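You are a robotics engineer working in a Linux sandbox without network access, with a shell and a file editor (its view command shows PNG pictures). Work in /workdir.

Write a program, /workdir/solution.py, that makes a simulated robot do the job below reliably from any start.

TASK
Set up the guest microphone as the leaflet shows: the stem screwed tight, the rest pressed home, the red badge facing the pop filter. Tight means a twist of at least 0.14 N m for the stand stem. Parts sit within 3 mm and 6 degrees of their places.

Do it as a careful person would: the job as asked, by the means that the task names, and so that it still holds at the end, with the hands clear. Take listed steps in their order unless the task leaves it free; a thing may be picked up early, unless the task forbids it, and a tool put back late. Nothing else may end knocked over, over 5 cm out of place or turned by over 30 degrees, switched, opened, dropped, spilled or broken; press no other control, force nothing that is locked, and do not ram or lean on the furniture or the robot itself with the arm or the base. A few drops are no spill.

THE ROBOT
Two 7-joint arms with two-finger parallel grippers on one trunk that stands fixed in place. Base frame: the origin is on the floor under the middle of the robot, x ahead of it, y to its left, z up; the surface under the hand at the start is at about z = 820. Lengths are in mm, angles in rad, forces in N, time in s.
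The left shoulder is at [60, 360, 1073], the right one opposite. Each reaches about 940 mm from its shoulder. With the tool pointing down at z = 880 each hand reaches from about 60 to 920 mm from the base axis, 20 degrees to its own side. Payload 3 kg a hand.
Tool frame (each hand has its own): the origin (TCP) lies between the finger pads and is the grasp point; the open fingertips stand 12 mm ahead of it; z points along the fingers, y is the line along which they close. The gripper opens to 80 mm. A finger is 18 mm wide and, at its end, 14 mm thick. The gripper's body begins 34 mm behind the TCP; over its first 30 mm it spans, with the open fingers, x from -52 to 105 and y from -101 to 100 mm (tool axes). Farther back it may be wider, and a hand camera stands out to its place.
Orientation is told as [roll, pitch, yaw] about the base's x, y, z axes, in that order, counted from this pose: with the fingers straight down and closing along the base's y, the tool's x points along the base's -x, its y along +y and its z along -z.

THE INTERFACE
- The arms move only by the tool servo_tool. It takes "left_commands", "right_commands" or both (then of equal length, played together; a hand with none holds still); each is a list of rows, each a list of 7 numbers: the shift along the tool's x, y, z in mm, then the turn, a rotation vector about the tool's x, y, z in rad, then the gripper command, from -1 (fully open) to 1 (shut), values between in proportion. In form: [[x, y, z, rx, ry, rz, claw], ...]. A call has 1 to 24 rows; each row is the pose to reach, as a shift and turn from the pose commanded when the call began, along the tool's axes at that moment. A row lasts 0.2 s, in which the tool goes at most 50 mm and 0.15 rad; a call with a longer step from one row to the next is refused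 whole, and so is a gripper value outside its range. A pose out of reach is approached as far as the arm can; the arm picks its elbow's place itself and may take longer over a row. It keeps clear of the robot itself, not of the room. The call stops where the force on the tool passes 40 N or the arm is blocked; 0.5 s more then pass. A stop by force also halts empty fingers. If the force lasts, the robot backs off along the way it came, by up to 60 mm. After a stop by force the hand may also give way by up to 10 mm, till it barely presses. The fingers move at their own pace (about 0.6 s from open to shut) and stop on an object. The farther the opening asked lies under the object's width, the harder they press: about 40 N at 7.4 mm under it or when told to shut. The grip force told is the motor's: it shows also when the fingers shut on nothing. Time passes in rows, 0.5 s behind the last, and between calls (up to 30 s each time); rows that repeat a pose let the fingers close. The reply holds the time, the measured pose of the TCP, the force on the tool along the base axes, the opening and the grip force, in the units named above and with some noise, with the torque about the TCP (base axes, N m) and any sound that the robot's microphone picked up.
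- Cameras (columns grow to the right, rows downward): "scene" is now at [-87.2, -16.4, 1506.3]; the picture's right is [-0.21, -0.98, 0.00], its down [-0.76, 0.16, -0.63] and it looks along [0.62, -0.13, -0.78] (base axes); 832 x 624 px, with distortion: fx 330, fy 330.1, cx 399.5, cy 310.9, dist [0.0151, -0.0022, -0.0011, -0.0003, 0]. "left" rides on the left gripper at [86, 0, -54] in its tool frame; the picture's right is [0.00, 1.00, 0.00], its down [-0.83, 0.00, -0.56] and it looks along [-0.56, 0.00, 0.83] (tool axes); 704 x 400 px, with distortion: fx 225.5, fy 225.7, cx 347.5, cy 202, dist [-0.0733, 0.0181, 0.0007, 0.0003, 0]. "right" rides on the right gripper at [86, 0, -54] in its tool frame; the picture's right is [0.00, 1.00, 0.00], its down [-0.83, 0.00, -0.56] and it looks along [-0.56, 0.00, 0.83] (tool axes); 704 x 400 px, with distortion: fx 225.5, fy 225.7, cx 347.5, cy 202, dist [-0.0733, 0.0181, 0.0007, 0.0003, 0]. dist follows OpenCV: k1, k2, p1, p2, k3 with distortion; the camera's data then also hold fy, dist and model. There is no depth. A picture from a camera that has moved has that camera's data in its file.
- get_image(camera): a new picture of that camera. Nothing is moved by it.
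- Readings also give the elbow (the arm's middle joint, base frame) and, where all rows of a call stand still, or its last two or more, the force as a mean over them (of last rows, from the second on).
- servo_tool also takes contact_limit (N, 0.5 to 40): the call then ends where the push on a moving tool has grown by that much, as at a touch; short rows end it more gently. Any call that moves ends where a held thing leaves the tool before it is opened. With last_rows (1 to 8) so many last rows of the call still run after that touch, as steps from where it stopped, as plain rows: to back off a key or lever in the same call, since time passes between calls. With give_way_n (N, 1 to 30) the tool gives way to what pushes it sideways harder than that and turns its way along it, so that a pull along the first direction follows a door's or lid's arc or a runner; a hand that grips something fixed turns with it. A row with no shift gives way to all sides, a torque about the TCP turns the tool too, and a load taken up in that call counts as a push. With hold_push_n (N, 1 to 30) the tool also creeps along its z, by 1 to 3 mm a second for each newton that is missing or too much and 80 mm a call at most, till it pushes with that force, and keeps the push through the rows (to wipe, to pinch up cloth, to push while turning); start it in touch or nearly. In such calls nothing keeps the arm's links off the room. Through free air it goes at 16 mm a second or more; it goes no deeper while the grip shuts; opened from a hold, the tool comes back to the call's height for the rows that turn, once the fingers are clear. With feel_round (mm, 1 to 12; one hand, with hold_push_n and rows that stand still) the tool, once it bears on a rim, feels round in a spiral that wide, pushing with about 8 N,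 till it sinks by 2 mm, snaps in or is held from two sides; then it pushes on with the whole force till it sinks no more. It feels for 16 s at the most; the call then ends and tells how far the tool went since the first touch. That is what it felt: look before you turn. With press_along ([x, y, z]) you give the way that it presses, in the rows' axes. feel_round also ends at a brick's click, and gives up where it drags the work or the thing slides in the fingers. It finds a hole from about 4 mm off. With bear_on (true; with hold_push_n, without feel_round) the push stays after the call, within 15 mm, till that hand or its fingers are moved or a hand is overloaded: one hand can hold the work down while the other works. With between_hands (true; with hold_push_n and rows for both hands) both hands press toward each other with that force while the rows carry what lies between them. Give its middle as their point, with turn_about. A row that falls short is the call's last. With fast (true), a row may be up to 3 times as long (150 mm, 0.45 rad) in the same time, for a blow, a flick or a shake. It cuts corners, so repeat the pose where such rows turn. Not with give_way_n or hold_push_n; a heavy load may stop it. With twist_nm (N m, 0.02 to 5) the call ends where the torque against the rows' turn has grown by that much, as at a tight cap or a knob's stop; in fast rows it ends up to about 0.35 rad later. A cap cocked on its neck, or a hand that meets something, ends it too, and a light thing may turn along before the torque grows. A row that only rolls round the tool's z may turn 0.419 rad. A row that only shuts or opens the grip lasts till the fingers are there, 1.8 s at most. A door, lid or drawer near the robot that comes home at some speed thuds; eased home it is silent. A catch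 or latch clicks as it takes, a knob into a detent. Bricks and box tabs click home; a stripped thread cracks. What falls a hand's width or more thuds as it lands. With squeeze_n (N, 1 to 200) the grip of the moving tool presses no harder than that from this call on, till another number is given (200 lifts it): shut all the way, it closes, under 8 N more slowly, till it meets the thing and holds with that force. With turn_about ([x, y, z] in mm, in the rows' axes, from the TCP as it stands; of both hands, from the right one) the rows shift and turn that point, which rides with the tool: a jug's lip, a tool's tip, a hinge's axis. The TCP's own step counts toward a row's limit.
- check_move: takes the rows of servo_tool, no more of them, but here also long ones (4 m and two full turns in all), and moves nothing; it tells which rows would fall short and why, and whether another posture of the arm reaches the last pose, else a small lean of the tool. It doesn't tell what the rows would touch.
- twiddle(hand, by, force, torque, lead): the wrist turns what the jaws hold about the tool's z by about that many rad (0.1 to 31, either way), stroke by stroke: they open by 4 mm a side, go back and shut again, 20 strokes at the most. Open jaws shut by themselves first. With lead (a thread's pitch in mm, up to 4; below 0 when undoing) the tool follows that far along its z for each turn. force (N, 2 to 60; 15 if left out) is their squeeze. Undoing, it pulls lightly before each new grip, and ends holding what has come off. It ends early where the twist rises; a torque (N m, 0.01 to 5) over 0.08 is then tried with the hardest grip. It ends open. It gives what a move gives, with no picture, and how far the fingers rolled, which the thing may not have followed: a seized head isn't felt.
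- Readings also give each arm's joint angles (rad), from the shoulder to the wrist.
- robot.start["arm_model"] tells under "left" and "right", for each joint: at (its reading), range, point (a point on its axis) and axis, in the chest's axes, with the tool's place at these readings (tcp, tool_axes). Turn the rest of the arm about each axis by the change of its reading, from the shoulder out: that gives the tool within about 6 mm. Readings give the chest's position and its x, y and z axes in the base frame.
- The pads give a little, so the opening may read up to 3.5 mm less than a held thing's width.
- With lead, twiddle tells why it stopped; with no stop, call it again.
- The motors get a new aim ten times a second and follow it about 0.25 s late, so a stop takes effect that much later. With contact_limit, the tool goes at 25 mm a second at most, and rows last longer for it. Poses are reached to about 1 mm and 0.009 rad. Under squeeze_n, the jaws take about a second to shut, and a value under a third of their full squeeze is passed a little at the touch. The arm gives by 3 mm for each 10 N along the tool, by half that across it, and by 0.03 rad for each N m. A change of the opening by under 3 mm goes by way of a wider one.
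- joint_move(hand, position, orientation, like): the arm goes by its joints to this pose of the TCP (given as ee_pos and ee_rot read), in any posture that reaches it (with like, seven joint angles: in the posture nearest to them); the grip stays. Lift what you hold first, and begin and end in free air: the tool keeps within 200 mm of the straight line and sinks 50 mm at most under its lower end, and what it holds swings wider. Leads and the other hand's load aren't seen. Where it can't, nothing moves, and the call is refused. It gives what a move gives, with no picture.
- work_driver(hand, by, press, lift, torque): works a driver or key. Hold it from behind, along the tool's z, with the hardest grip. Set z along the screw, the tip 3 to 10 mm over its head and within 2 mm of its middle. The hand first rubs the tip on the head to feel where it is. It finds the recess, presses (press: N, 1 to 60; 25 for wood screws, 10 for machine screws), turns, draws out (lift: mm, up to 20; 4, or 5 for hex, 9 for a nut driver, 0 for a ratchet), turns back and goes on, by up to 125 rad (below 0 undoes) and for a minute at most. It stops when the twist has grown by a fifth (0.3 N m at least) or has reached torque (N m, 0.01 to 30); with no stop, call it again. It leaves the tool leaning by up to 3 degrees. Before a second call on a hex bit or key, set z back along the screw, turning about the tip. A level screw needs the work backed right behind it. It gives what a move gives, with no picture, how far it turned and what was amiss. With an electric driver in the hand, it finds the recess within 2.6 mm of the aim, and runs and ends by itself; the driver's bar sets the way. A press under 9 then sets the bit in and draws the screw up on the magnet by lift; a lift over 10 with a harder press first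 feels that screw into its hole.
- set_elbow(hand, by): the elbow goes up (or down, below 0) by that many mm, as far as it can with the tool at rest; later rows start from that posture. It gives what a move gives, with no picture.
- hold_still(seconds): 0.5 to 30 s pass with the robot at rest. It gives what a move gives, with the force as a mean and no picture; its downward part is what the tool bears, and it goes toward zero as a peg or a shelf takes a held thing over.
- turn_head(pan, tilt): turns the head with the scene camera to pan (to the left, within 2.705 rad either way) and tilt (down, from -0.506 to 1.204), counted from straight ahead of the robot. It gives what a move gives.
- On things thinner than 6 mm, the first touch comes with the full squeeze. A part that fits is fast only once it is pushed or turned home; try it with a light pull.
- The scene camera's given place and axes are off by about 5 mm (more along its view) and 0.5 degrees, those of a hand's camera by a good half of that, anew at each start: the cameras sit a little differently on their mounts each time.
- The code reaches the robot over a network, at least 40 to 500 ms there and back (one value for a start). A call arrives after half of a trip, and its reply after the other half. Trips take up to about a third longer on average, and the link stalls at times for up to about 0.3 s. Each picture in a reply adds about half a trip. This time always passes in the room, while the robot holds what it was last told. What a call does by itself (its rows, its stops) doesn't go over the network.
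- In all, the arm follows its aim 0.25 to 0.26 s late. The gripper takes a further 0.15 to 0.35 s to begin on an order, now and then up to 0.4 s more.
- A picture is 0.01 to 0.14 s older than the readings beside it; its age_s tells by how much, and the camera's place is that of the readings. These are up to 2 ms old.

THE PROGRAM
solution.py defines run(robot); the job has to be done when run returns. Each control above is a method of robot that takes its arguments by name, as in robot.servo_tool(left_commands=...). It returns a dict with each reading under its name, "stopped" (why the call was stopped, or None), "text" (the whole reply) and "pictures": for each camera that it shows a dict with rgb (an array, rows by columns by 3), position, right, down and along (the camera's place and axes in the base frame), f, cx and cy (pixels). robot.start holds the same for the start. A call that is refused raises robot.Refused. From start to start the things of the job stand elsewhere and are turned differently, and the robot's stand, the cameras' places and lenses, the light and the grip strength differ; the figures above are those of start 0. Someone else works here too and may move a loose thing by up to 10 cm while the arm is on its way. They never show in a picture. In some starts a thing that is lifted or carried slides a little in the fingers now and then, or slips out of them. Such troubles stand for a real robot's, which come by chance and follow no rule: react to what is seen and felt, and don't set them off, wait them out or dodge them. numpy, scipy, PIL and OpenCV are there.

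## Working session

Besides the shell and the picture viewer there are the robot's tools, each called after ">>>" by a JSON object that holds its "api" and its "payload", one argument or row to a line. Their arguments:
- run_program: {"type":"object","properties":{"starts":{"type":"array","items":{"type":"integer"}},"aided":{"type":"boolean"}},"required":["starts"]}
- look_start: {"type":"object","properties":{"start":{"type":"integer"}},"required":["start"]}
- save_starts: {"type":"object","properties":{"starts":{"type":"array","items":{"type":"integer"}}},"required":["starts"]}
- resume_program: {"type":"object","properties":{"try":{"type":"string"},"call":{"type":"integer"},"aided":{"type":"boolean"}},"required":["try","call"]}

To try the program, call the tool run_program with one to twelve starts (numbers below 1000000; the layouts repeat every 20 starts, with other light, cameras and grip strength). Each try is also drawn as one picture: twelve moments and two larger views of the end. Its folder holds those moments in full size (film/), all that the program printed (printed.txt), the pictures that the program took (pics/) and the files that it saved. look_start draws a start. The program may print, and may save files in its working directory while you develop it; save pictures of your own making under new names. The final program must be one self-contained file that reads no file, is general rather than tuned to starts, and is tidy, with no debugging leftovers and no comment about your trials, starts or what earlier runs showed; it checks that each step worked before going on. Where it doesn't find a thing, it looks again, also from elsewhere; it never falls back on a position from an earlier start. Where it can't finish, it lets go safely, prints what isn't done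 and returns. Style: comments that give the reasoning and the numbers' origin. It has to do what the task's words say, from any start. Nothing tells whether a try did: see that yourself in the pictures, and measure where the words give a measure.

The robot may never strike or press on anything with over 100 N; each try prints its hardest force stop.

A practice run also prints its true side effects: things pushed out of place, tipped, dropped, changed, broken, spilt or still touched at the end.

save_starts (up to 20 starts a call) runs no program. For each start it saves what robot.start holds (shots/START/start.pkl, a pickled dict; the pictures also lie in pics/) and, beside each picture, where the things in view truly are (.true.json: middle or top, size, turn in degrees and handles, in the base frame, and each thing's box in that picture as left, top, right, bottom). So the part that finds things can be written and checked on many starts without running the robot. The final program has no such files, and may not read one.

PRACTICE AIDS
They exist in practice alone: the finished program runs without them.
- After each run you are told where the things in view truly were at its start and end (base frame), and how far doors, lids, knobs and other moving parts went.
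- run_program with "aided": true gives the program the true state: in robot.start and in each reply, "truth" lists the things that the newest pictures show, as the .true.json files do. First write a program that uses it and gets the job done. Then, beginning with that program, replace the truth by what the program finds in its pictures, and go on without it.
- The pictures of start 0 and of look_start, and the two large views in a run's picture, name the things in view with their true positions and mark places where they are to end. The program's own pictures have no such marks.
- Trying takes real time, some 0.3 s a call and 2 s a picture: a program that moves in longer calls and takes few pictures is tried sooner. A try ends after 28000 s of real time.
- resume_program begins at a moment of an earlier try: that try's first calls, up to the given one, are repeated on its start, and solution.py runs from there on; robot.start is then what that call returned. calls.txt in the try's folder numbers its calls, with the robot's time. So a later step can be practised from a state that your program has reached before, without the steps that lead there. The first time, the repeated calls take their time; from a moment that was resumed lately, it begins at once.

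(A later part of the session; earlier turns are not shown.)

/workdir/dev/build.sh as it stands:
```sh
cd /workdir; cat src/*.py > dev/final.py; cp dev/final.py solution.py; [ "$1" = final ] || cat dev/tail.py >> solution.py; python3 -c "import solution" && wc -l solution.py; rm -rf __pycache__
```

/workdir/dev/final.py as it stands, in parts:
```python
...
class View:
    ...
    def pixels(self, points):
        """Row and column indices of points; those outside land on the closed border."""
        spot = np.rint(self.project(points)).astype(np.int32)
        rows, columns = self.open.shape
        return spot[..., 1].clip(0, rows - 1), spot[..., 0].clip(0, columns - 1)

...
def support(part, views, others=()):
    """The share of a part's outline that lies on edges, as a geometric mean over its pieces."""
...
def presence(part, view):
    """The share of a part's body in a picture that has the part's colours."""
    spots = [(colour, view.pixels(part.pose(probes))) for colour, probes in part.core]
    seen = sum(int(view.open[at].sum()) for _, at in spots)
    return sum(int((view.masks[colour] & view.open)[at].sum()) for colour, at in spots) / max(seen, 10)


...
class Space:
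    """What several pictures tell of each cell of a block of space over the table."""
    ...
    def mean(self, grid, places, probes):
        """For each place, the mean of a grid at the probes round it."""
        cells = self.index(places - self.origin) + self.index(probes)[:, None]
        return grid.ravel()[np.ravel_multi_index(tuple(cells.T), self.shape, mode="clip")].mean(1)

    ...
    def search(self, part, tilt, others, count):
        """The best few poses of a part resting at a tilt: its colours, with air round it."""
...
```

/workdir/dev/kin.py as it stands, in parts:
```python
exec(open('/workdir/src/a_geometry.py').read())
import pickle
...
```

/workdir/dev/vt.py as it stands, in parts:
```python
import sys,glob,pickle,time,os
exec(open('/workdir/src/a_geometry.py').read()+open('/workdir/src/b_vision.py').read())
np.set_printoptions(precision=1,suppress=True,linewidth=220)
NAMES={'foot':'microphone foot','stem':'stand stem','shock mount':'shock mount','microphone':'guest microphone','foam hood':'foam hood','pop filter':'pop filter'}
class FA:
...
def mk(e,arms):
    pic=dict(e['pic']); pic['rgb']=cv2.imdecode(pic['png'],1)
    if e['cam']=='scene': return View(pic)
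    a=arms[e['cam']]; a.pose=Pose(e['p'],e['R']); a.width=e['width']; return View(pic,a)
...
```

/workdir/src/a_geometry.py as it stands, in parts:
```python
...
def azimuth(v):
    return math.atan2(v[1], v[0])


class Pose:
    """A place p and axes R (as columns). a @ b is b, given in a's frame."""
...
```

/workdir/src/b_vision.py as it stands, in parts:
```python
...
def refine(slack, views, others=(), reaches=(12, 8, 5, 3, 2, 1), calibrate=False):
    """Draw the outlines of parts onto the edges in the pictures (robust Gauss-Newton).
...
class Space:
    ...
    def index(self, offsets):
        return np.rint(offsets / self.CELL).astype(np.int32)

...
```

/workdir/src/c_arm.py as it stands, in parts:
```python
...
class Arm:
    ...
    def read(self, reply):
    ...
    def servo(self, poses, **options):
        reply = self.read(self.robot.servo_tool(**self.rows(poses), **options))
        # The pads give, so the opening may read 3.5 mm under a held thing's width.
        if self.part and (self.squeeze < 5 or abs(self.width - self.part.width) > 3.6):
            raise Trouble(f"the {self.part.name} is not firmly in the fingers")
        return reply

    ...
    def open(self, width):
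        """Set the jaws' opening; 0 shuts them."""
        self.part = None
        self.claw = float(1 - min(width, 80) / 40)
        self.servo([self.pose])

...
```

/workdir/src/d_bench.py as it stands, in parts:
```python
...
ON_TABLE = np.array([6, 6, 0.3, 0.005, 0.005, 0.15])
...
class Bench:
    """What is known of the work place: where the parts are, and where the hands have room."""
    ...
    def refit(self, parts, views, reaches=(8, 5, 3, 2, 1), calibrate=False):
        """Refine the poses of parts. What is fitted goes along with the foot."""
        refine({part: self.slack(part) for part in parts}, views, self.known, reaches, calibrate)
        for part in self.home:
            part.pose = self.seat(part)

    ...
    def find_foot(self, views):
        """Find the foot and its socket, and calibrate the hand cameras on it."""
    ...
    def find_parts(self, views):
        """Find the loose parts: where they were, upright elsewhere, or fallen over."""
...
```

```bash
cd /workdir && grep -n -A22 "pick pop" runs/023_start119/trace.txt | cut -c1-200 | head -24; grep -B12 "microphone was not found" runs/023_start119/trace.txt | cut -c1-200 | head -30; cat dev/logv.py
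```

```text
81: 484.5  pick pop filter #225 L49 left yaw 175 w 12.9 g 40 clear 47
82- 492.4  carry left #229 L49 
83- 492.4  measure_held left #230 L50 off [ 1.4  1.1 40.6] tilt 0.3 spin 179.1 in hand [2.7 1.2 5.7] pop filter at [ 511.9 -118.   994.5] tilt 0.3 spin -1.1 T[514 -116 992] y-90 t0
84- 496.1  measure_held left #234 L51 off [ 3.3 -0.1 25.7] tilt 1.6 spin -178.1 in hand [2.5 1.4 3.2] pop filter at [ 512.9 -116.2  979.8] tilt 1.4 spin 1.7 T[515 -115 978] y-89 t0
85- 499.6  measure_held left #238 L52 off [ 3.3  0.  25.8] tilt 1.6 spin -179.5 in hand [2.4 1.4 0.7] pop filter at [ 512.9 -116.5  980.2] tilt 1.6 spin 0.2 T[516 -115 979] y-90 t2
86- 504.7    #242 servo_t l contact=4 [512.8, -115.2, 916.9] y6 w 12.8 | stopped in row 4 (left hand): touch
87- 504.7   lower left #242 L52 off [ 0.1  0.3 20.9] tilt 0.2 spin 179.9 T[517 -116 974] y-91 t3
88- 507.8   measure_held left #244 L53 off [ 1.4  0.2 20.5] tilt 1.0 spin -179.9 in hand [ 2.3  1.3 -0.4] pop filter at [ 513.3 -117.4  975. ] tilt 1.1 spin -0.2 T[517 -116 974] y-91 t3
89- 516.9   #245 servo_t l hold_pu=10 feel_ro=4 [518.7, -114.6, 896.5] y-10 w 12.8 | the left tool went since the first touch: [5.5, 1.2, -20.4] stopped in row 3 (left hand): it sank and bears again, 
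90- 516.9  press_home left #245 L53 True off [-5.4 -0.   0.2] tilt 0.8 spin -179.7 T[524 -114 954] y-91 t2
91- 537.9   TROUBLE the pop filter is not on its seat | pop filter T[529 -116 954] y-91 t2
92- 537.9  let_go #256 L55 
93- 569.9  survey  #274 L61 back 136 cams [ 85.1  -0.6 -53.1] [ 87.8  -0.9 -58.3]
94-          foot at [ 570.5 -115.9  845. ] tilt 0.4 spin 179.4 T[570 -115 845] y-90 t0
95-          stem at [ 570.7 -115.9  881.5] tilt 0.4 spin 179.4 T[570 -115 882] y-72 t0
96-          shock mount at [ 571.  -115.8  929. ] tilt 0.4 spin 179.4 T[570 -115 929] y-87 t0
97-          microphone at [ 571.4 -115.6  987.8] tilt 0.4 spin 179.4 T[570 -115 988] y-90 t0
98-          foam hood at [ 571.7 -115.5 1033.5] tilt 0.4 spin 179.4 T[570 -115 1034] y-27 t0
99-          pop filter NONE T[529 -116 954] y-91 t2
100- 569.9  TROUBLE the pop filter was not found | pop filter T[529 -116 954] y-91 t2
101- 569.9  let_go #274 L61 
102- 604.0  survey  #291 L67 back 136 cams [ 84.2  -3.2 -52.2] [ 89.6  -0.  -57.1]
103-          foot at [ 570.3 -115.5  845. ] tilt 0.5 spin 179.7 T[570 -115 845] y-90 t0
 247.9  screw right #70 L13 
 255.0  inspect stem #76 L15 True off [-0.3 -0.1  0.3] tilt 0.4 spin -0.1 T[570 -115 882] y-72 t0 foot T[570 -115 845] y-90 t0
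 258.6   track shock mount  #79 L16 shock mount at [500.8   5.3 845.2] tilt 0.1 spin 0.0 T[502 5 845] y-97 t0 sup 0.74 pres 0.98
 265.0   track shock mount  #84 L17 shock mount at [500.7   5.1 845.3] tilt 0.1 spin -0.1 T[502 5 845] y-97 t0 sup 0.69 pres 0.98
 270.2  pick shock mount #88 L17 right yaw -12 w 56.6 g 40 clear 21
 274.0  carry right #91 L17 
 274.0  measure_held right #92 L18 off [-0.7 -0.1 30.9] tilt 0.3 spin -170.1 in hand [ 0.1 -0.   0.4] shock mount at [ 570.  -115.1  959.8] tilt 0.3 spin 9.7 T[571 -115 959] y-87 t0
 275.7  measure_held right #94 L19 off [ 0.4  0.1 19. ] tilt 0.2 spin -169.8 in hand [ 0.2 -0.1  0.4] shock mount at [ 569.3 -114.9  948.4] tilt 0.3 spin 10.0 T[570 -115 948] y-87 t0
 278.8    #95 servo_t r contact=4 [569.1, -115.2, 940.9] y-2 w 56.6 | heard: snap stopped in row 8 (right hand): touch
 278.8   lower right #95 L19 off [0.8 0.6 0.1] tilt 0.3 spin -169.7 T[570 -115 929] y-87 t0
 282.0  press_home right #96 L19 True off [0.6 0.5 0.1] tilt 0.2 spin -169.7 T[570 -115 929] y-87 t0
 289.7  inspect shock mount #102 L21 True off [-0.1 -0.2  0.1] tilt 0.5 spin -169.7 T[570 -115 929] y-87 t0 foot T[570 -115 845] y-90 t0
 289.7  TROUBLE the microphone was not found | microphone T[450 -101 884] y47 t0
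import sys,glob,pickle,cv2,numpy as np
# usage: logv.py run_start cols scale l t r b  idx...|tagpattern
d=glob.glob(f'/workdir/runs/{sys.argv[1]}*')[0]; LOG=pickle.load(open(d+'/log.pkl','rb'))
cols,sc=int(sys.argv[2]),float(sys.argv[3]); l,t,r,b=map(int,sys.argv[4:8]); ims=[]
sel=[]
for a in sys.argv[8:]: sel+=[int(a)] if a.lstrip('-').isdigit() else [i for i,e in enumerate(LOG) if a in e['tag']]
for i in sel:
    e=LOG[i]; im=cv2.imdecode(e['pic']['png'],1)[:,:,::-1]
    if e['cam']!='scene': im=im[::-1,::-1]
    im=cv2.resize(im[t:b,l:r],None,fx=sc,fy=sc,interpolation=cv2.INTER_CUBIC); cv2.putText(im,f"{i} {e['tag']}",(4,14),0,0.5,(0,255,255)); ims.append(im)
h,w=max(i.shape[0] for i in ims),max(i.shape[1] for i in ims); W=np.zeros((h*((len(ims)+cols-1)//cols),w*cols,3),np.uint8)
for i,im in enumerate(ims): W[(i//cols)*h:(i//cols)*h+im.shape[0],(i%cols)*w:(i%cols)*w+im.shape[1]]=im
cv2.imwrite('/workdir/view/a.png',W)
```

```bash
cd /workdir && grep -A60 "pick pop" runs/023_start117/trace.txt | grep -v "^          [sfm][thoi][eoac]" | cut -c1-170 | head -32; for s in 100 101 110; do grep "measure_held left" runs/023_start$s/trace.txt | cut -c30-170; done; for s in 100 101 102 110 117 119; do grep -m1 -B1 -A1 "hold_pu=6" runs/023_start$s/all.txt | sed 's/.*\] [0-9.]* [0-9.]* \[/[/' | cut -c1-50 | tr '\n' ' '; echo; done
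```

```text
 432.7  pick pop filter #209 L38 left yaw 177 w 12.6 g 44 clear 47
 440.8  carry left #213 L38 
 440.8  measure_held left #214 L39 off [-0.5 -0.8 38.7] tilt 0.6 spin -179.2 in hand [-0.2 -0.3  7.5] pop filter at [565.2 -65.4 992.8] tilt 0.7 spin 0.4 T[566 -66 992] y
 444.9  measure_held left #218 L40 off [ 2.9  0.6 24.8] tilt 2.0 spin 178.5 in hand [-0.5 -0.1  5.6] pop filter at [564.1 -64.7 978.7] tilt 1.7 spin -1.8 T[565 -65 978] y
 448.9  measure_held left #222 L41 off [ 2.8 -0.1 25. ] tilt 1.6 spin 177.6 in hand [-0.7  0.   4. ] pop filter at [563.3 -64.6 978.9] tilt 1.3 spin -2.7 T[565 -65 979] y
 452.4    #224 servo_t l contact=4 [559.1, -64.6, 918.4] y5 w 12.6 | stopped in row 4 (left hand): touch
 452.4   lower left #224 L41 off [ 0.3 -0.2 20. ] tilt 0.2 spin 179.8 T[564 -65 974] y-87 t2
 455.7   measure_held left #226 L42 off [ 0.8  0.1 19.8] tilt 0.6 spin -174.8 in hand [-0.8 -0.1  3.9] pop filter at [563.4 -64.5 973.8] tilt 0.2 spin 4.8 T[564 -65 974] 
 465.8   #227 servo_t l hold_pu=10 feel_ro=4 [556.1, -65.0, 898.7] y-9 w 12.6 | the left tool went since the first touch: [-3.4, -0.1, -19.8] heard: snap stopped in row 3
 465.8  press_home left #227 L42 True off [4.3 0.9 0.3] tilt 1.2 spin -174.6 T[563 -64 954] y-86 t1
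 488.1  inspect pop filter #238 L44 False off [-0.7  0.3  0.3] tilt 0.1 spin -175.3 T[564 -65 954] y-86 t0 foot T[620 -65 845] y-90 t0
 502.8   #243 set_elb l by=300 [519.2, -66.7, 898.6] y-18 w 40.7 | left hand out of reach, approached as far as the arm can: row 1
 502.8   track pop filter  #244 L45 pop filter at [560.5 -64.9 954.7] tilt 5.2 spin 6.0 T[564 -65 954] y-86 t0 sup 0.64 pres 0.98
 509.2   track pop filter  #249 L46 pop filter at [562.  -64.6 954.6] tilt 4.3 spin 6.9 T[564 -65 954] y-86 t0 sup 0.69 pres 0.98
 514.6  pick pop filter #253 L46 left yaw -174 w 11.7 g 44 clear 16
 515.9   #254 servo_t l  [549.1, -66.4, 942.2] y-170 w 11.7 | heard: pop
 517.2  carry left #255 L46 
 517.2  measure_held left #256 L47 off [-0.7  0.2 39. ] tilt 0.6 spin 179.3 in hand [-0.3  0.2  8.4] pop filter at [565.  -64.9 993.1] tilt 0.3 spin -1.0 T[566 -65 993] y
 521.3  measure_held left #260 L48 off [ 3.7  0.5 27.3] tilt 1.5 spin -177.1 in hand [-0.4  0.2  6.4] pop filter at [562.2 -65.1 981.4] tilt 1.1 spin 2.5 T[564 -65 982] y
 524.2  measure_held left #263 L49 off [-5.4 -0.2 26.5] tilt 2.0 spin -179.5 in hand [-0.1  0.   9.3] pop filter at [564.8 -65.4 980.5] tilt 2.3 spin 0.1 T[565 -66 981] y
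 528.6    #266 servo_t l contact=4 [554.6, -64.1, 917.6] y7 w 11.7 | stopped in row 4 (left hand): touch
 528.6   lower left #266 L49 off [-0.6 -0.1 19.5] tilt 0.2 spin -180.0 T[564 -65 974] y-96 t5
 531.8   measure_held left #268 L50 off [ 0.8  0.1 19.5] tilt 0.3 spin 179.4 in hand [-0.   0.1  8.6] pop filter at [563.  -65.2 973.5] tilt 0.2 spin -0.9 T[564 -66 974] 
 535.5   #269 servo_t l hold_pu=10 feel_ro=4 [557.7, -61.8, 913.9] y35 w 0.0 | the left tool went since the first touch: [3.2, 2.8, -3.4] stopped in row 3 (left hand): th
 535.5   TROUBLE the pop filter is not firmly in the fingers | pop filter T[571 -163 858] y-9 t80
 538.6  let_go #271 L50 
 540.4   #272 set_elb l by=300 [486.8, -58.7, 912.9] y33 w 39.9 | left hand out of reach, approached as far as the arm can: row 1
 553.7   #277 set_elb l by=300 [379.8, 378.3, 1140.6] y-0 w 39.9 | left hand out of reach, approached as far as the arm can: row 1
 572.4   #287 set_elb l by=300 [381.2, 383.7, 1137.0] y-0 w 80.0 | left hand out of reach, approached as far as the arm can: row 1
 582.6  survey  #293 L56 back 134 cams [ 87.1   3.5 -51. ] [ 83.6  -5.9 -54. ]
          pop filter NONE T[563 -166 837] y-9 t95
 582.6  TROUBLE the pop filter was not found | pop filter T[563 -166 837] y-9 t95
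9 L46 off [-0.1 -0.  39. ] tilt 1.3 spin -175.8 in hand [0.3 0.2 8. ] pop filter at [ 417.  -166.7  993.2] tilt 1.7 spin 3.9 T[418 -166 993] 
2 L47 off [ 0.8  0.  26.2] tilt 0.6 spin 179.3 in hand [0.1 0.2 8.4] pop filter at [ 414.5 -166.2  980.3] tilt 0.6 spin -0.9 T[415 -166 979] 
2 L25 off [ 0.8 -1.4 29.8] tilt 0.5 spin -55.7 in hand [ 1.2  0.1 -0.4] shock mount at [467.3 -63.5 958.9] tilt 0.8 spin 123.6 T[468 -64 958]
5 L26 off [ 0.2  0.1 18.7] tilt 0.2 spin -54.8 in hand [ 1.2  0.1 -0.5] shock mount at [468.1 -64.8 947.9] tilt 0.4 spin 124.5 T[469 -65 947]
2 L45 off [ 0.1 -0.4 37.7] tilt 0.2 spin -179.6 in hand [0.3 0.  7.4] pop filter at [411.7 -64.5 991.9] tilt 0.4 spin -0.4 T[413 -64 991] y-9
5 L46 off [-0.7  0.2 26.4] tilt 0.3 spin 179.7 in hand [0.4 0.1 7.4] pop filter at [412.1 -64.7 980.4] tilt 0.6 spin -1.1 T[414 -65 979] y-90
0 L55 off [-3.7  0.1 33.2] tilt 0.1 spin 179.7 in hand [-4.8 -0.2  8.1] pop filter at [417.  -64.9 987.3] tilt 0.1 spin -0.7 T[418 -65 987] y
4 L56 off [-1.8 -0.6 26.7] tilt 1.1 spin 179.8 in hand [-4.6 -0.3  9.3] pop filter at [413.3 -64.7 980.6] tilt 1.0 spin -0.7 T[414 -65 980] y
8 L57 off [ 3.3  1.  26.2] tilt 1.4 spin -179.6 in hand [-5.  -0.2  7.7] pop filter at [412.5 -65.2 980.1] tilt 1.4 spin -0.1 T[414 -66 980] 
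9 L70 off [-3.9 -0.2 38.9] tilt 2.2 spin 0.6 in hand [1.  0.2 9.9] pop filter at [415.2 -65.6 993. ] tilt 2.0 spin -179.9 T[415 -66 993] y-87
2 L71 off [ 3.2  0.1 26. ] tilt 1.8 spin 0.0 in hand [0.8 0.3 8.4] pop filter at [415.3 -65.2 980.2] tilt 1.9 spin 179.7 T[415 -65 980] y-87 
6 L72 off [-4.5 -0.1 26.4] tilt 2.1 spin 2.1 in hand [ 1.1  0.3 10.7] pop filter at [415.9 -65.6 980.5] tilt 2.0 spin -178.2 T[416 -65 980] y
41 L73 off [ 0.9  0.3 20.1] tilt 0.2 spin 1.8 in hand [ 1.2  0.2 10. ] pop filter at [414.4 -65.5 974.4] tilt 0.3 spin -178.5 T[415 -65 974] 
[0.0, -0.7, -1.1] stopped in row 4 (right hand): t [0.0, 4.4, 2.9]  [1.0, 2.5, -1.0] stopped in row 7 (right hand): to 
[0.3, -0.4, -0.4] stopped in row 4 (right hand): t [0.7, -7.4, 4.9]  [0.0, -3.2, 0.1] stopped in row 7 (right hand): to 
[1.1, 0.2, 1.0] stopped in row 5 (right hand): tou [1.0, -2.4, 4.1]  [4.4, -1.5, -4.8]  
[-0.4, -0.2, 0.3] stopped in row 5 (right hand): t [-1.6, -4.8, 5.6]  [0.5, -1.2, -0.4] stopped in row 7 (right hand): t 
[-0.4, -0.3, -0.6] stopped in row 4 (right hand):  [-0.5, -2.5, 6.2]  [0.0, -0.2, -0.3]  
[1.4, -0.5, 0.3] stopped in row 5 (right hand): to [2.6, -0.3, 5.5]  [0.1, 1.2, 0.2] stopped in row 7 (right hand): tou 
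```

```bash
cd /workdir && python3 dev/logv.py 023_start119 3 0.66 0 0 704 400 0 1 2 3 4 5 52 53 54
```

```text
(no output)
```

View /workdir/view/a.png

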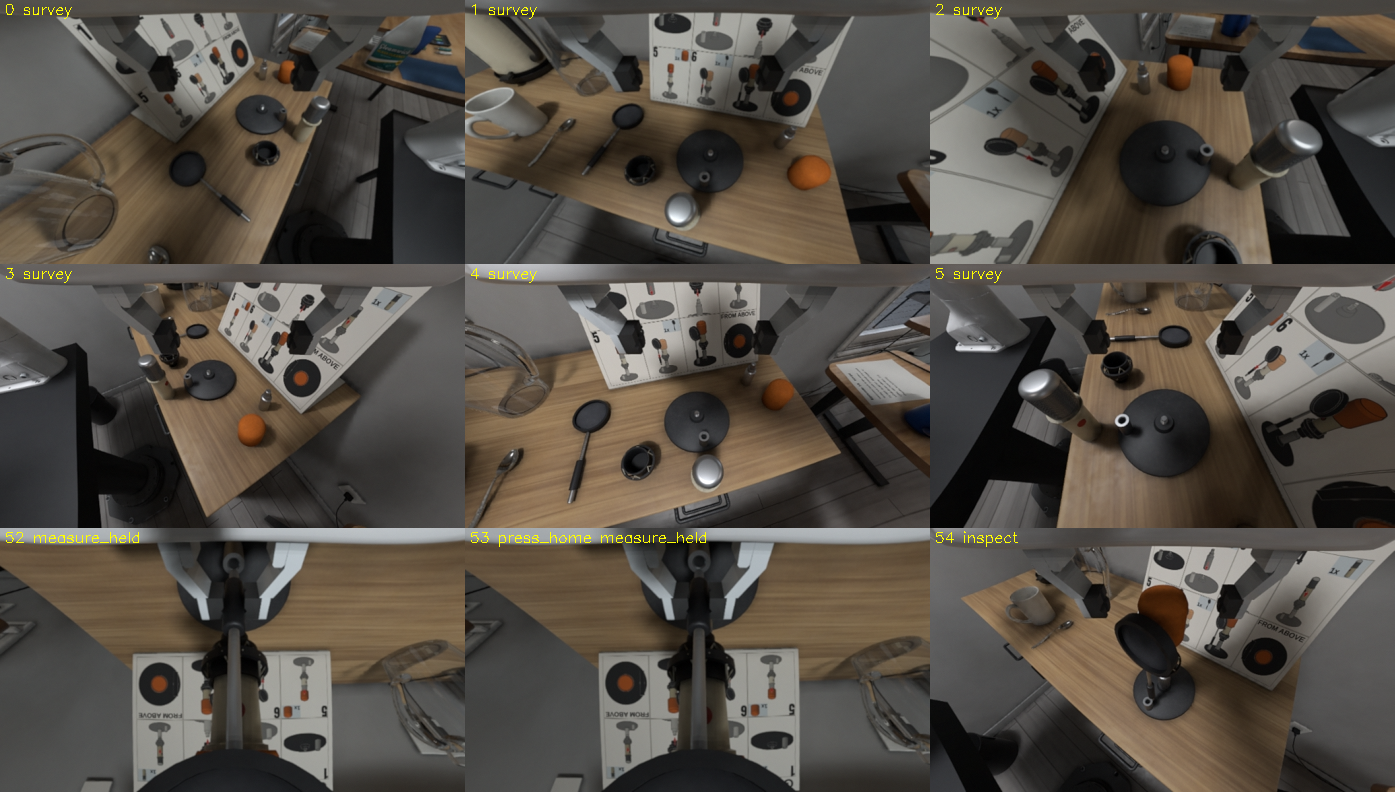

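```bash
cd /workdir && awk '{n=substr($2,2)+0; if((n>=210&&n<=213)||(n>=229&&n<=233)||(n>=239&&n<=243)||(n>=271&&n<=277))print}' runs/023_start117/all.txt | sed 's/servo_tool //; s/  */ /g' | cut -c1-175; grep -c set_elb runs/023*/trace.txt; grep -h -m2 -B3 set_elb runs/023_start102/all.txt | sed 's/servo_tool //; s/  */ /g' | cut -c1-175 | head -4
```

```text
 433.8 #210 left [566.3, 178.8, 858.3] [ 0. 0. 177.] [ 0.6 0.3 -0.3 2.3 0.2 0.6 -3. ] [214.5, 275.7, 1344.8] 12.6 44.6 [0.2, -0.1, -0.6] 
 435.5 #211 left [548.7, 123.3, 1001.7] [ 0. -0. 180.] [ 0.7 0.1 -0.3 2.2 0. 0.9 -2.7] [149.8, 309.4, 1379.8] 12.6 43.6 [1.2, 0.4, -1.2] 
 438.7 #212 left [550.0, 124.3, 1000.5] [-23. 90. 157.] [ 0.7 0.1 -0.1 2.6 -2.4 1.2 -0.3] [139.1, 301.1, 1385.5] 12.6 44.3 [0.2, -0.3, 0.7] 
 440.8 #213 left [557.6, -65.0, 937.0] [-71. 89. 109.] [ 0.9 0.5 0. 2.1 -2.2 1.3 -0.4] [195.5, 181.3, 1310.4] 12.6 43.8 [0.3, 0.6, -0.7] 
 468.6 #229 left [515.8, -66.8, 897.5] [169. 86. -8.] [ 1. 0.6 0.1 2.1 -2.1 1.5 -0.4] [194.5, 153.7, 1288.0] 40.7 0.1 [0.2, 0.2, -0.2] 
 469.6 #230 left [515.6, -66.9, 917.3] [170. 87. -7.] [ 1. 0.6 0.1 2.2 -2.1 1.4 -0.4] [186.6, 161.2, 1297.0] 40.7 0.1 [0.2, 0.4, 0.1] 
 471.6 #231 left [552.7, 123.8, 999.0] [169. 87. -8.] [ 0.8 0.1 -0.1 2.6 -2.4 1.3 -0.3] [144.6, 287.2, 1379.5] 40.7 0.1 [0.3, -0.9, 0.0] 
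 475.0 #232 left [551.2, 124.5, 998.3] [ 1. -0. -177.] [ 0.7 0.1 -0.2 2.2 0. 0.9 -2.7] [155.6, 308.7, 1381.7] 40.7 0.1 [0.5, 0.0, 0.2] 
 479.8 #233 left [401.8, 345.5, 1122.8] [ 0. -0. -23.] [ 0.2 -0.7 -0.1 2.6 -0.1 1.3 -0.3] [-74.3, 395.3, 1367.7] 40.7 0.1 [-0.2, -0.3, 0.0] 
 489.8 #239 left [381.5, 380.9, 1139.5] [ 0. 0. -0.] [ 0.1 -0.8 -0.1 2.6 -0.1 1.3 0. ] [-97.4, 378.0, 1359.1] 40.7 0.0 [0.0, 0.0, 0.4] 
 493.5 #240 right [378.8, -377.7, 1140.2] [ 0. -0. 0.] [ 0.3 -0.8 -0.3 2.6 -0.2 1.4 0.2] [-96.7, -440.2, 1347.2] 80.0 0.1 [0.0, -0.9, -0.1] 
 498.5 #241 left [488.5, 20.6, 945.5] [ 60. 51. -110.] [-0.9 -1.4 1.6 2.5 -1. -0.2 -0. ] [-80.1, 70.3, 1135.4] 40.7 0.1 [0.1, 0.4, -0.6] 
 500.4 #242 left [519.5, -66.0, 898.4] [-176. 89. 8.] [-1. -1.5 1.8 2.1 -1.1 0.3 -0.4] [-50.8, 53.9, 1084.9] 40.7 0.0 [-1.7, 0.6, 0.1] 
 502.8 #243 set_elbow left by=300 [519.2, -66.7, 898.6] [158. 89. -18.] [-1.7 -0.6 2.7 2.1 -1.9 1.2 -0.3] [133.2, 123.3, 1284.9] 40.7 0.1 [-0.3, 0.0, 0.3] left hand out of rea
 538.6 #271 left [487.1, -58.1, 912.7] [-141. 89. 35.] [-1.3 -0.6 2.4 2.3 -1.9 1. -0.2] [61.4, 117.5, 1290.9] 39.9 0.0 [0.7, -0.3, 0.5] 
 540.4 #272 set_elbow left by=300 [486.8, -58.7, 912.9] [-144. 89. 33.] [-1.8 -0.5 2.9 2.3 -2.1 1.3 -0.3] [136.9, 154.3, 1314.8] 39.9 0.1 [-0.2, 0.5, -0.6] left hand out of re
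 542.4 #273 left [551.7, 128.1, 999.4] [-132. 89. 45.] [-1.6 -0.1 2.2 2.6 -2.5 1.1 -0.2] [125.6, 288.7, 1383.1] 39.9 0.0 [0.9, -0.2, -0.7] 
 545.7 #274 left [550.8, 125.9, 1001.0] [ 0. 0. 176.] [-1.5 -0.2 1.9 2.2 0.2 0.9 -2.9] [132.2, 264.8, 1379.5] 39.9 0.0 [0.1, 0.3, -0.1] 
 550.5 #275 left [402.0, 347.7, 1121.8] [ -0. -0. -24.] [-2.3 0.9 2.5 2.5 -0.5 1.4 0.1] [-40.7, 539.5, 1327.1] 39.9 0.1 [0.7, -0.7, 0.1] 
 552.0 #276 left [379.8, 378.4, 1140.5] [-0. 0. 0.] [-2.3 1. 2.5 2.5 -0.5 1.5 0.5] [-62.4, 559.1, 1300.3] 39.9 0.0 [-0.5, -0.9, -0.1] 
 553.7 #277 set_elbow left by=300 [379.8, 378.3, 1140.6] [ 0. 0. -0.] [-2.8 0.8 2.8 2.6 -0.2 1.4 0.2] [-95.2, 446.4, 1349.4] 39.9 0.1 [0.0, -0.1, -0.4] left hand out of reach,
runs/023_start100/trace.txt:1
runs/023_start101/trace.txt:0
runs/023_start102/trace.txt:3
runs/023_start110/trace.txt:3
runs/023_start117/trace.txt:11
runs/023_start119/trace.txt:1
 161.4 #90 right [611.1, 44.7, 958.9] [ 1. 5. -3.] [ 0.9 0.6 -0.3 1.5 0.3 1.1 0.5] [232.8, -193.1, 1294.8] 66.1 0.0 [-0.1, -0.7, -0.1] 
 162.2 #91 left [377.4, 377.8, 1139.3] [ 0. -0. 0.] [-0.1 -0.8 0.1 2.6 0. 1.3 -0.1] [-102.1, 326.7, 1354.5] 79.9 0.1 [0.2, 0.4, -0.2] 
 166.2 #92 right [380.2, -379.4, 1140.7] [-0. 0. -0.] [ 0.6 -0.9 -0.5 2.6 -0.4 1.4 0.3] [-82.0, -501.1, 1332.0] 66.1 0.1 [0.0, 0.1, -0.3] 
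 167.7 #93 set_elbow right by=300 [380.0, -378.7, 1140.9] [-0. 0. -0.] [ 0.2 -0.8 -0.2 2.6 -0.1 1.4 0.1] [-98.3, -407.2, 1352.1] 66.1 0.0 [0.3, 1.0, 0.4] right hand out of rea
```

```bash
cd /workdir && cat > dev/sv.py <<'EOF'
exec(open('/workdir/dev/vt.py').read()); exec(open('/workdir/src/d_bench.py').read())
def load(run): return pickle.load(open(glob.glob('/workdir/runs/'+run+'*')[0]+'/log.pkl','rb'))
def setup(L,idx,at=None):
    """bench and views as they were at log entry `at` (default: first of idx)"""
    e=L[idx[0] if at is None else at]; b=Bench(); arms={'left':FA(),'right':FA()}
    for i in idx: arms[L[i]['cam']].camera=Pose(*L[i]['camera'])
    for p,q in zip(b.parts,e['parts']): p.pose=q and Pose(*q)
    b.home=b.parts[1:1+e['home']]
    return b,[mk(L[i],arms) for i in idx],arms
def truth(L,i):
    return {p:L[i]['truth'].get(n) for p,n in NAMES.items()}
def show(b,views,T):
    for p in b.parts:
        t=T[p.name]; print('  %-12s'%p.name,'NONE' if not p.pose else '%s tilt %.1f sup %.2f'%(p.centre-t['centre'],math.degrees(p.pose.tilt),support(p,views,b.known)),'T',t['centre'],t['tilt'])
EOF
cat > dev/u1.py <<'EOF'
exec(open('/workdir/dev/sv.py').read())
L=load('023_start119'); b,V,A=setup(L,range(6)); b.find_foot(V); b.find_parts(V); T=truth(L,5); show(b,V,T)
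mic=b.parts[3]; c=b.foot.pose.p[:2]; sp=Space(V,c-(200,350),c+(180,430),144)
print([q.p for q in sp.search(mic,0,b.known,8)])
mic.pose=Pose([451,-101,820]); b.refit([mic],V); print(mic.pose.p,support(mic,V,b.known),[round(presence(mic,v),2) for v in V])
for col,pr in mic.core: print(col,sp.mean(sp.share[col],mic.pose.p[None],pr),[round(float(v.masks[col][v.pixels(mic.pose(pr))].mean()),2) for v in V])
EOF
python3 dev/u1.py
```

```text
  foot         [-0.2 -0.4 -0.1] tilt 0.4 sup 0.76 T [570.0, -115.0, 845.0] 0
  stem         [-0.5 -0.   0.6] tilt 0.1 sup 0.69 T [642.0, -267.0, 855.0] 0
  shock mount  [-1.  -0.1  0.1] tilt 0.0 sup 0.79 T [502.0, 5.0, 845.0] 0
  microphone   NONE T [451.0, -101.0, 884.0] 0
  foam hood    [-0.5 -0.4  0.2] tilt 0.1 sup 0.87 T [572.0, -307.0, 851.0] 0
  pop filter   NONE T [570.0, 124.0, 827.0] 90
[array([ 449.7, -121.2,  820. ]), array([453.7, -73.2, 820. ]), array([453.7, -41.2, 820. ]), array([677.7, 298.8, 820. ]), array([ 657.7, -297.2,  820. ]), array([729.7, 258.8, 820. ]), array([ 449.7, -153.2,  820. ]), array([701.7, 278.8, 820. ])]
[ 450.1 -101.2  819.8] 0.7108562099611031 [0.88, 0.54, 0.82, 0.69, 0.5, 0.33]
beige [0.4] [0.78, 0.08, 0.64, 0.48, 0.0, 0.14]
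steel [0.9] [0.98, 1.0, 1.0, 0.9, 1.0, 0.52]
```

```bash
cd /workdir && for s in 100 110; do grep -B3 -A1 "TROUBLE.*firmly" runs/023_start$s/trace.txt | grep -v "track\|^--" | cut -c1-230; done; grep -A8 "pick stem" runs/023_start110/trace.txt | cut -c1-160; grep -h "twiddle" runs/023_start119/all.txt | sed 's/  */ /g' | cut -c1-200 | sed -n '1p;2p;$p'; grep -B1 -m1 twiddle runs/023_start119/all.txt | head -1 | sed 's/  */ /g' | cut -c1-150
```

```text
 380.2  pick pop filter #216 L37 left yaw 180 w 12.8 g 41 clear 47
 385.0   #219 servo_t l  [400.4, 23.6, 999.8] y179 w 0.1 | heard: thud stopped in row 9 (left hand): the held thing left the tool; the commanded pose is now the measured one
 385.0   TROUBLE the pop filter is not firmly in the fingers | pop filter T[449 27 827] y-96 t90
 388.1  let_go #221 L37 
 337.6  pick foam hood #159 L33 right yaw 91 w 53.5 g 39 clear 22
 340.5   #161 servo_t r  [504.7, -194.9, 1087.6] y91 w 0.1 | stopped in row 6 (right hand): the held thing left the tool; the commanded pose is now the measured one
 340.5   TROUBLE the foam hood is not firmly in the fingers | foam hood T[493 -195 851] y141 t0
 343.3  let_go #163 L33 
 515.8  pick pop filter #287 L61 left yaw -177 w 0.2 g 26 clear 18
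 516.6   TROUBLE the pop filter is not firmly in the fingers | pop filter T[422 -64 958] y-85 t5
 519.3  let_go #290 L61 
  41.0  pick stem #27 L7 right yaw -36 w 24.2 g 39 clear 21
  44.7  carry right #29 L7 
  44.7  measure_held right #30 L8 off [-0.2  0.9 27.7] tilt 0.8 spin -94.9 in hand [-0.3  0.1 -0.6] stem at [470.3 -65.9 909.3] tilt 0.7 spin 84.6 T[470 -66 908
  47.5  measure_held right #34 L9 off [-0.3  1.1 16.3] tilt 0.2 spin -95.0 in hand [-0.2  0.2 -0.7] stem at [469.9 -66.  897.8] tilt 0.4 spin 84.6 T[470 -66 897
  48.4  measure_held right #36 L10 off [-0.6 -0.1 16.1] tilt 0.3 spin -94.9 in hand [-0.2  0.2 -0.7] stem at [469.9 -65.1 897.6] tilt 0.6 spin 84.6 T[470 -65 89
  50.3    #37 servo_t r contact=4 [470.1, -65.1, 890.4] y49 w 24.2 | stopped in row 5 (right hand): touch
  50.3   lower right #37 L10 off [-0.7 -0.3  7.1] tilt 0.3 spin -94.9 T[470 -65 888] y-91 t0
  55.3   #39 servo_t r contact=9 [470.1, -64.8, 890.0] y-47 w 23.9 | stopped in row 7 (right hand): touch
  55.3  start_thread right  #39 L10 True off [-0.7  0.2  6.7] tilt 0.8 spin 168.8 T[470 -65 887] y172 t0
 96.4 #48 twiddle right by=3.0 [570.2, -115.3, 888.4] [ 0. -0. -13.] [ 0.4 0.3 0. 2.2 -0. 0.7 0.7] [219.8, -286.8, 1346.3] 37.9 0.1 [0.0, 0.3, -0.1] fingers rolled: 3.002 strokes: 3
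 115.8 #50 twiddle right by=3.0 [570.6, -115.3, 887.5] [ 0. 0. -13.] [ 0.4 0.3 0. 2.2 -0. 0.7 0.7] [220.8, -288.0, 1350.2] 37.9 0.0 [0.1, -0.2, -0.1] fingers rolled: 3.002 strokes: 3
 247.9 #70 twiddle right by=3.0 [569.7, -115.4, 883.9] [ 0. -0. 3.] [ 0.3 0.3 0.1 2.2 -0.1 0.6 0.4] [226.1, -291.3, 1347.2] 38.1 0.1 [-0.2, 0.3, 0.2] fingers rolled: 2.164 strokes: 4 stopped: the twis
 78.8 #47 servo_tool right [569.4, -116.5, 888.9] [ 0. -0. 39.] [ 0.3 0.3 0.1 2.2 -0.1 0.7 -0.2] [223.7, -298.7, 1344.1] 38.5 0.2 [-0.2, 0.2, 0.3] 
```

```bash
cd /workdir && cat > dev/ed.py <<'EOF'
def sub(f,a,b):
    f='/workdir/'+f; s=open(f).read(); assert s.count(a)==1,(f,a,s.count(a)); open(f,'w').write(s.replace(a,b))
def cut(f,a,b,new):
    f='/workdir/'+f; s=open(f).read(); i=s.index(a); j=s.index(b,i) if b else len(s); open(f,'w').write(s[:i]+new+s[j:])
A,B,C,D,E,T='src/a_geometry.py','src/b_vision.py','src/c_arm.py','src/d_bench.py','src/e_job.py','dev/tail.py'
EOF
cat > dev/u2.py <<'EOF'
exec(open('/workdir/dev/sv.py').read())
# every logged survey: found from the state the program was in
for d in sorted(sum([glob.glob('/workdir/runs/'+a+'*') for a in sys.argv[1:]],[])):
    L=load(d.split('/')[-1]); idx=[i for i,e in enumerate(L) if e['tag']=='survey' and e['cam']!='scene']; seen=set()
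    k=0
    while k+6<=len(idx):
        if [L[i]['cam'] for i in idx[k:k+6]]!=['left']*3+['right']*3: k+=1; continue
        g=idx[k:k+6]; first=k==0; k+=6; T=truth(L,g[-1]); key=str([t and np.round(np.array(t['centre'])/4) for t in T.values()])
        if key in seen: continue
        seen.add(key); b,V,A=setup(L,g); t0=time.time()
        if not first:
            for n,a in A.items(): a.camera=Pose(*[e for e in L[6:] if e['cam']==n][0]['camera'])
            b.calibrated=True
        try: b.find_foot(V); b.find_parts(V)
        except Trouble as t: print(d[-8:],g[0],t); continue
        out=[]
        for p in b.parts:
            if p in b.home: continue
            t=T[p.name]
            out.append(p.name[:5]+(' NONE(t%d,z%d)'%(t['tilt'],t['centre'][2]) if not p.pose else ' %.1f/%.2f%s'%(np.linalg.norm(p.centre-t['centre']),support(p,V,b.known),'' if abs(math.degrees(p.pose.tilt)-t['tilt'])<2 else '(t%.0f≠%d)'%(math.degrees(p.pose.tilt),t['tilt']))))
        print(d[-12:].replace('_start',' '),g[0],'%.0fs'%(time.time()-t0),' '.join(out),flush=True)
EOF
cat > dev/u1.py <<'EOF'
exec(open('/workdir/dev/sv.py').read())
L=load('023_start119'); b,V,A=setup(L,range(6)); b.find_foot(V); b.find_parts(V); T=truth(L,5)
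f=b.parts[5]; c=b.foot.pose.p[:2]; sp=Space(V,c-(200,350),c+(180,430),144)
for q in sp.search(f,f.rests[0],b.known,8):
    f.pose=q; c0=f.centre; h=math.degrees(azimuth(q.R[:,2])); refine({f:ON_TABLE},V,b.known); print(c0,round(h),f.centre,round(support(f,V,b.known),2))
print(T['pop filter'])
EOF
python3 dev/u1.py; python3 dev/u2.py 023
```

```text
[569.7 122.8 827. ] 0 [570.2 123.8 827. ] 0.63
[565.7  74.8 827. ] 30 [579.8  83.6 827. ] 0.18
[573.7 122.8 827. ] -165 [569.2 120.  826.9] 0.26
[577.7  62.8 827. ] 45 [586.8  74.4 827. ] 0.24
[549.7 122.8 827. ] -15 [560.1 121.7 826.6] 0.38
[585.7  62.8 827. ] -150 [582.6  59.  826.9] 0.11
[593.7 110.8 827. ] -15 [593.2 114.1 827. ] 0.35
[505.7  74.8 827. ] 105 [505.8  74.3 826.9] 0.18
{'name': 'pop filter', 'centre': [570.0, 124.0, 827.0], 'size': [80.0, 14.0, 208.0], 'yaw': -95.0, 'tilt': 90, 'foot_top_z': [820.0, 834.0]}
023 100 0 7s foot 0.5/0.82 stem 1.0/0.72 shock 1.4/0.86 micro 0.7/0.76 foam  0.6/0.82 pop f 1.4/0.68
023 100 38 6s foot 0.3/0.81 pop f 1.1/0.63
023 101 0 5s foot 0.3/0.80 stem 0.8/0.69 shock 0.5/0.82 micro 0.5/0.78 foam  0.2/0.91 pop f 0.8/0.67
023 101 17 4s foot 1.0/0.79 shock 0.9/0.88 micro 1.0/0.75 foam  1.1/0.89 pop f 0.6/0.68
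023 102 0 7s foot 1.0/0.83 stem 1.6/0.71 shock 1.1/0.80 micro 2.0/0.60 foam  1.0/0.78 pop f 2.0/0.59
start102 11 the foot was not found
023 102 49 3s foot 0.5/0.83 stem 0.9/0.72 shock 0.3/0.92 micro 0.8/0.78 foam  0.7/0.91 pop f 0.2/0.76
023 102 57 3s foot 0.7/0.82 stem 0.8/0.77 shock 1.0/0.92 micro 2.1/0.63 foam  0.5/0.79 pop f 0.8/0.75
023 110 0 5s foot 0.4/0.80 stem 0.7/0.76 shock 0.8/0.84 micro 0.5/0.83 foam  1.1/0.85 pop f 0.8/0.70
023 110 34 4s foot 0.5/0.76 foam  0.9/0.88 pop f 0.9/0.69
023 110 41 4s foot 0.8/0.81 foam  0.6/0.88 pop f 1.5/0.72
023 110 62 4s foot 0.5/0.86 pop f 0.7/0.81
023 117 0 6s foot 0.6/0.82 stem 1.4/0.70 shock 0.6/0.81 micro 0.7/0.61 foam  0.7/0.86 pop f 1.3/0.65
023 117 51 6s foot 0.2/0.77 pop f NONE(t95,z837)
023 119 0 6s foot 0.5/0.76 stem 0.8/0.69 shock 1.0/0.79 micro NONE(t0,z884) foam  0.7/0.87 pop f NONE(t90,z827)
023 119 22 5s foot 0.5/0.70 micro 1.2/0.69 foam  1.1/0.82 pop f 1.4/0.63
023 119 56 5s foot 1.0/0.76 pop f NONE(t2,z954)
```

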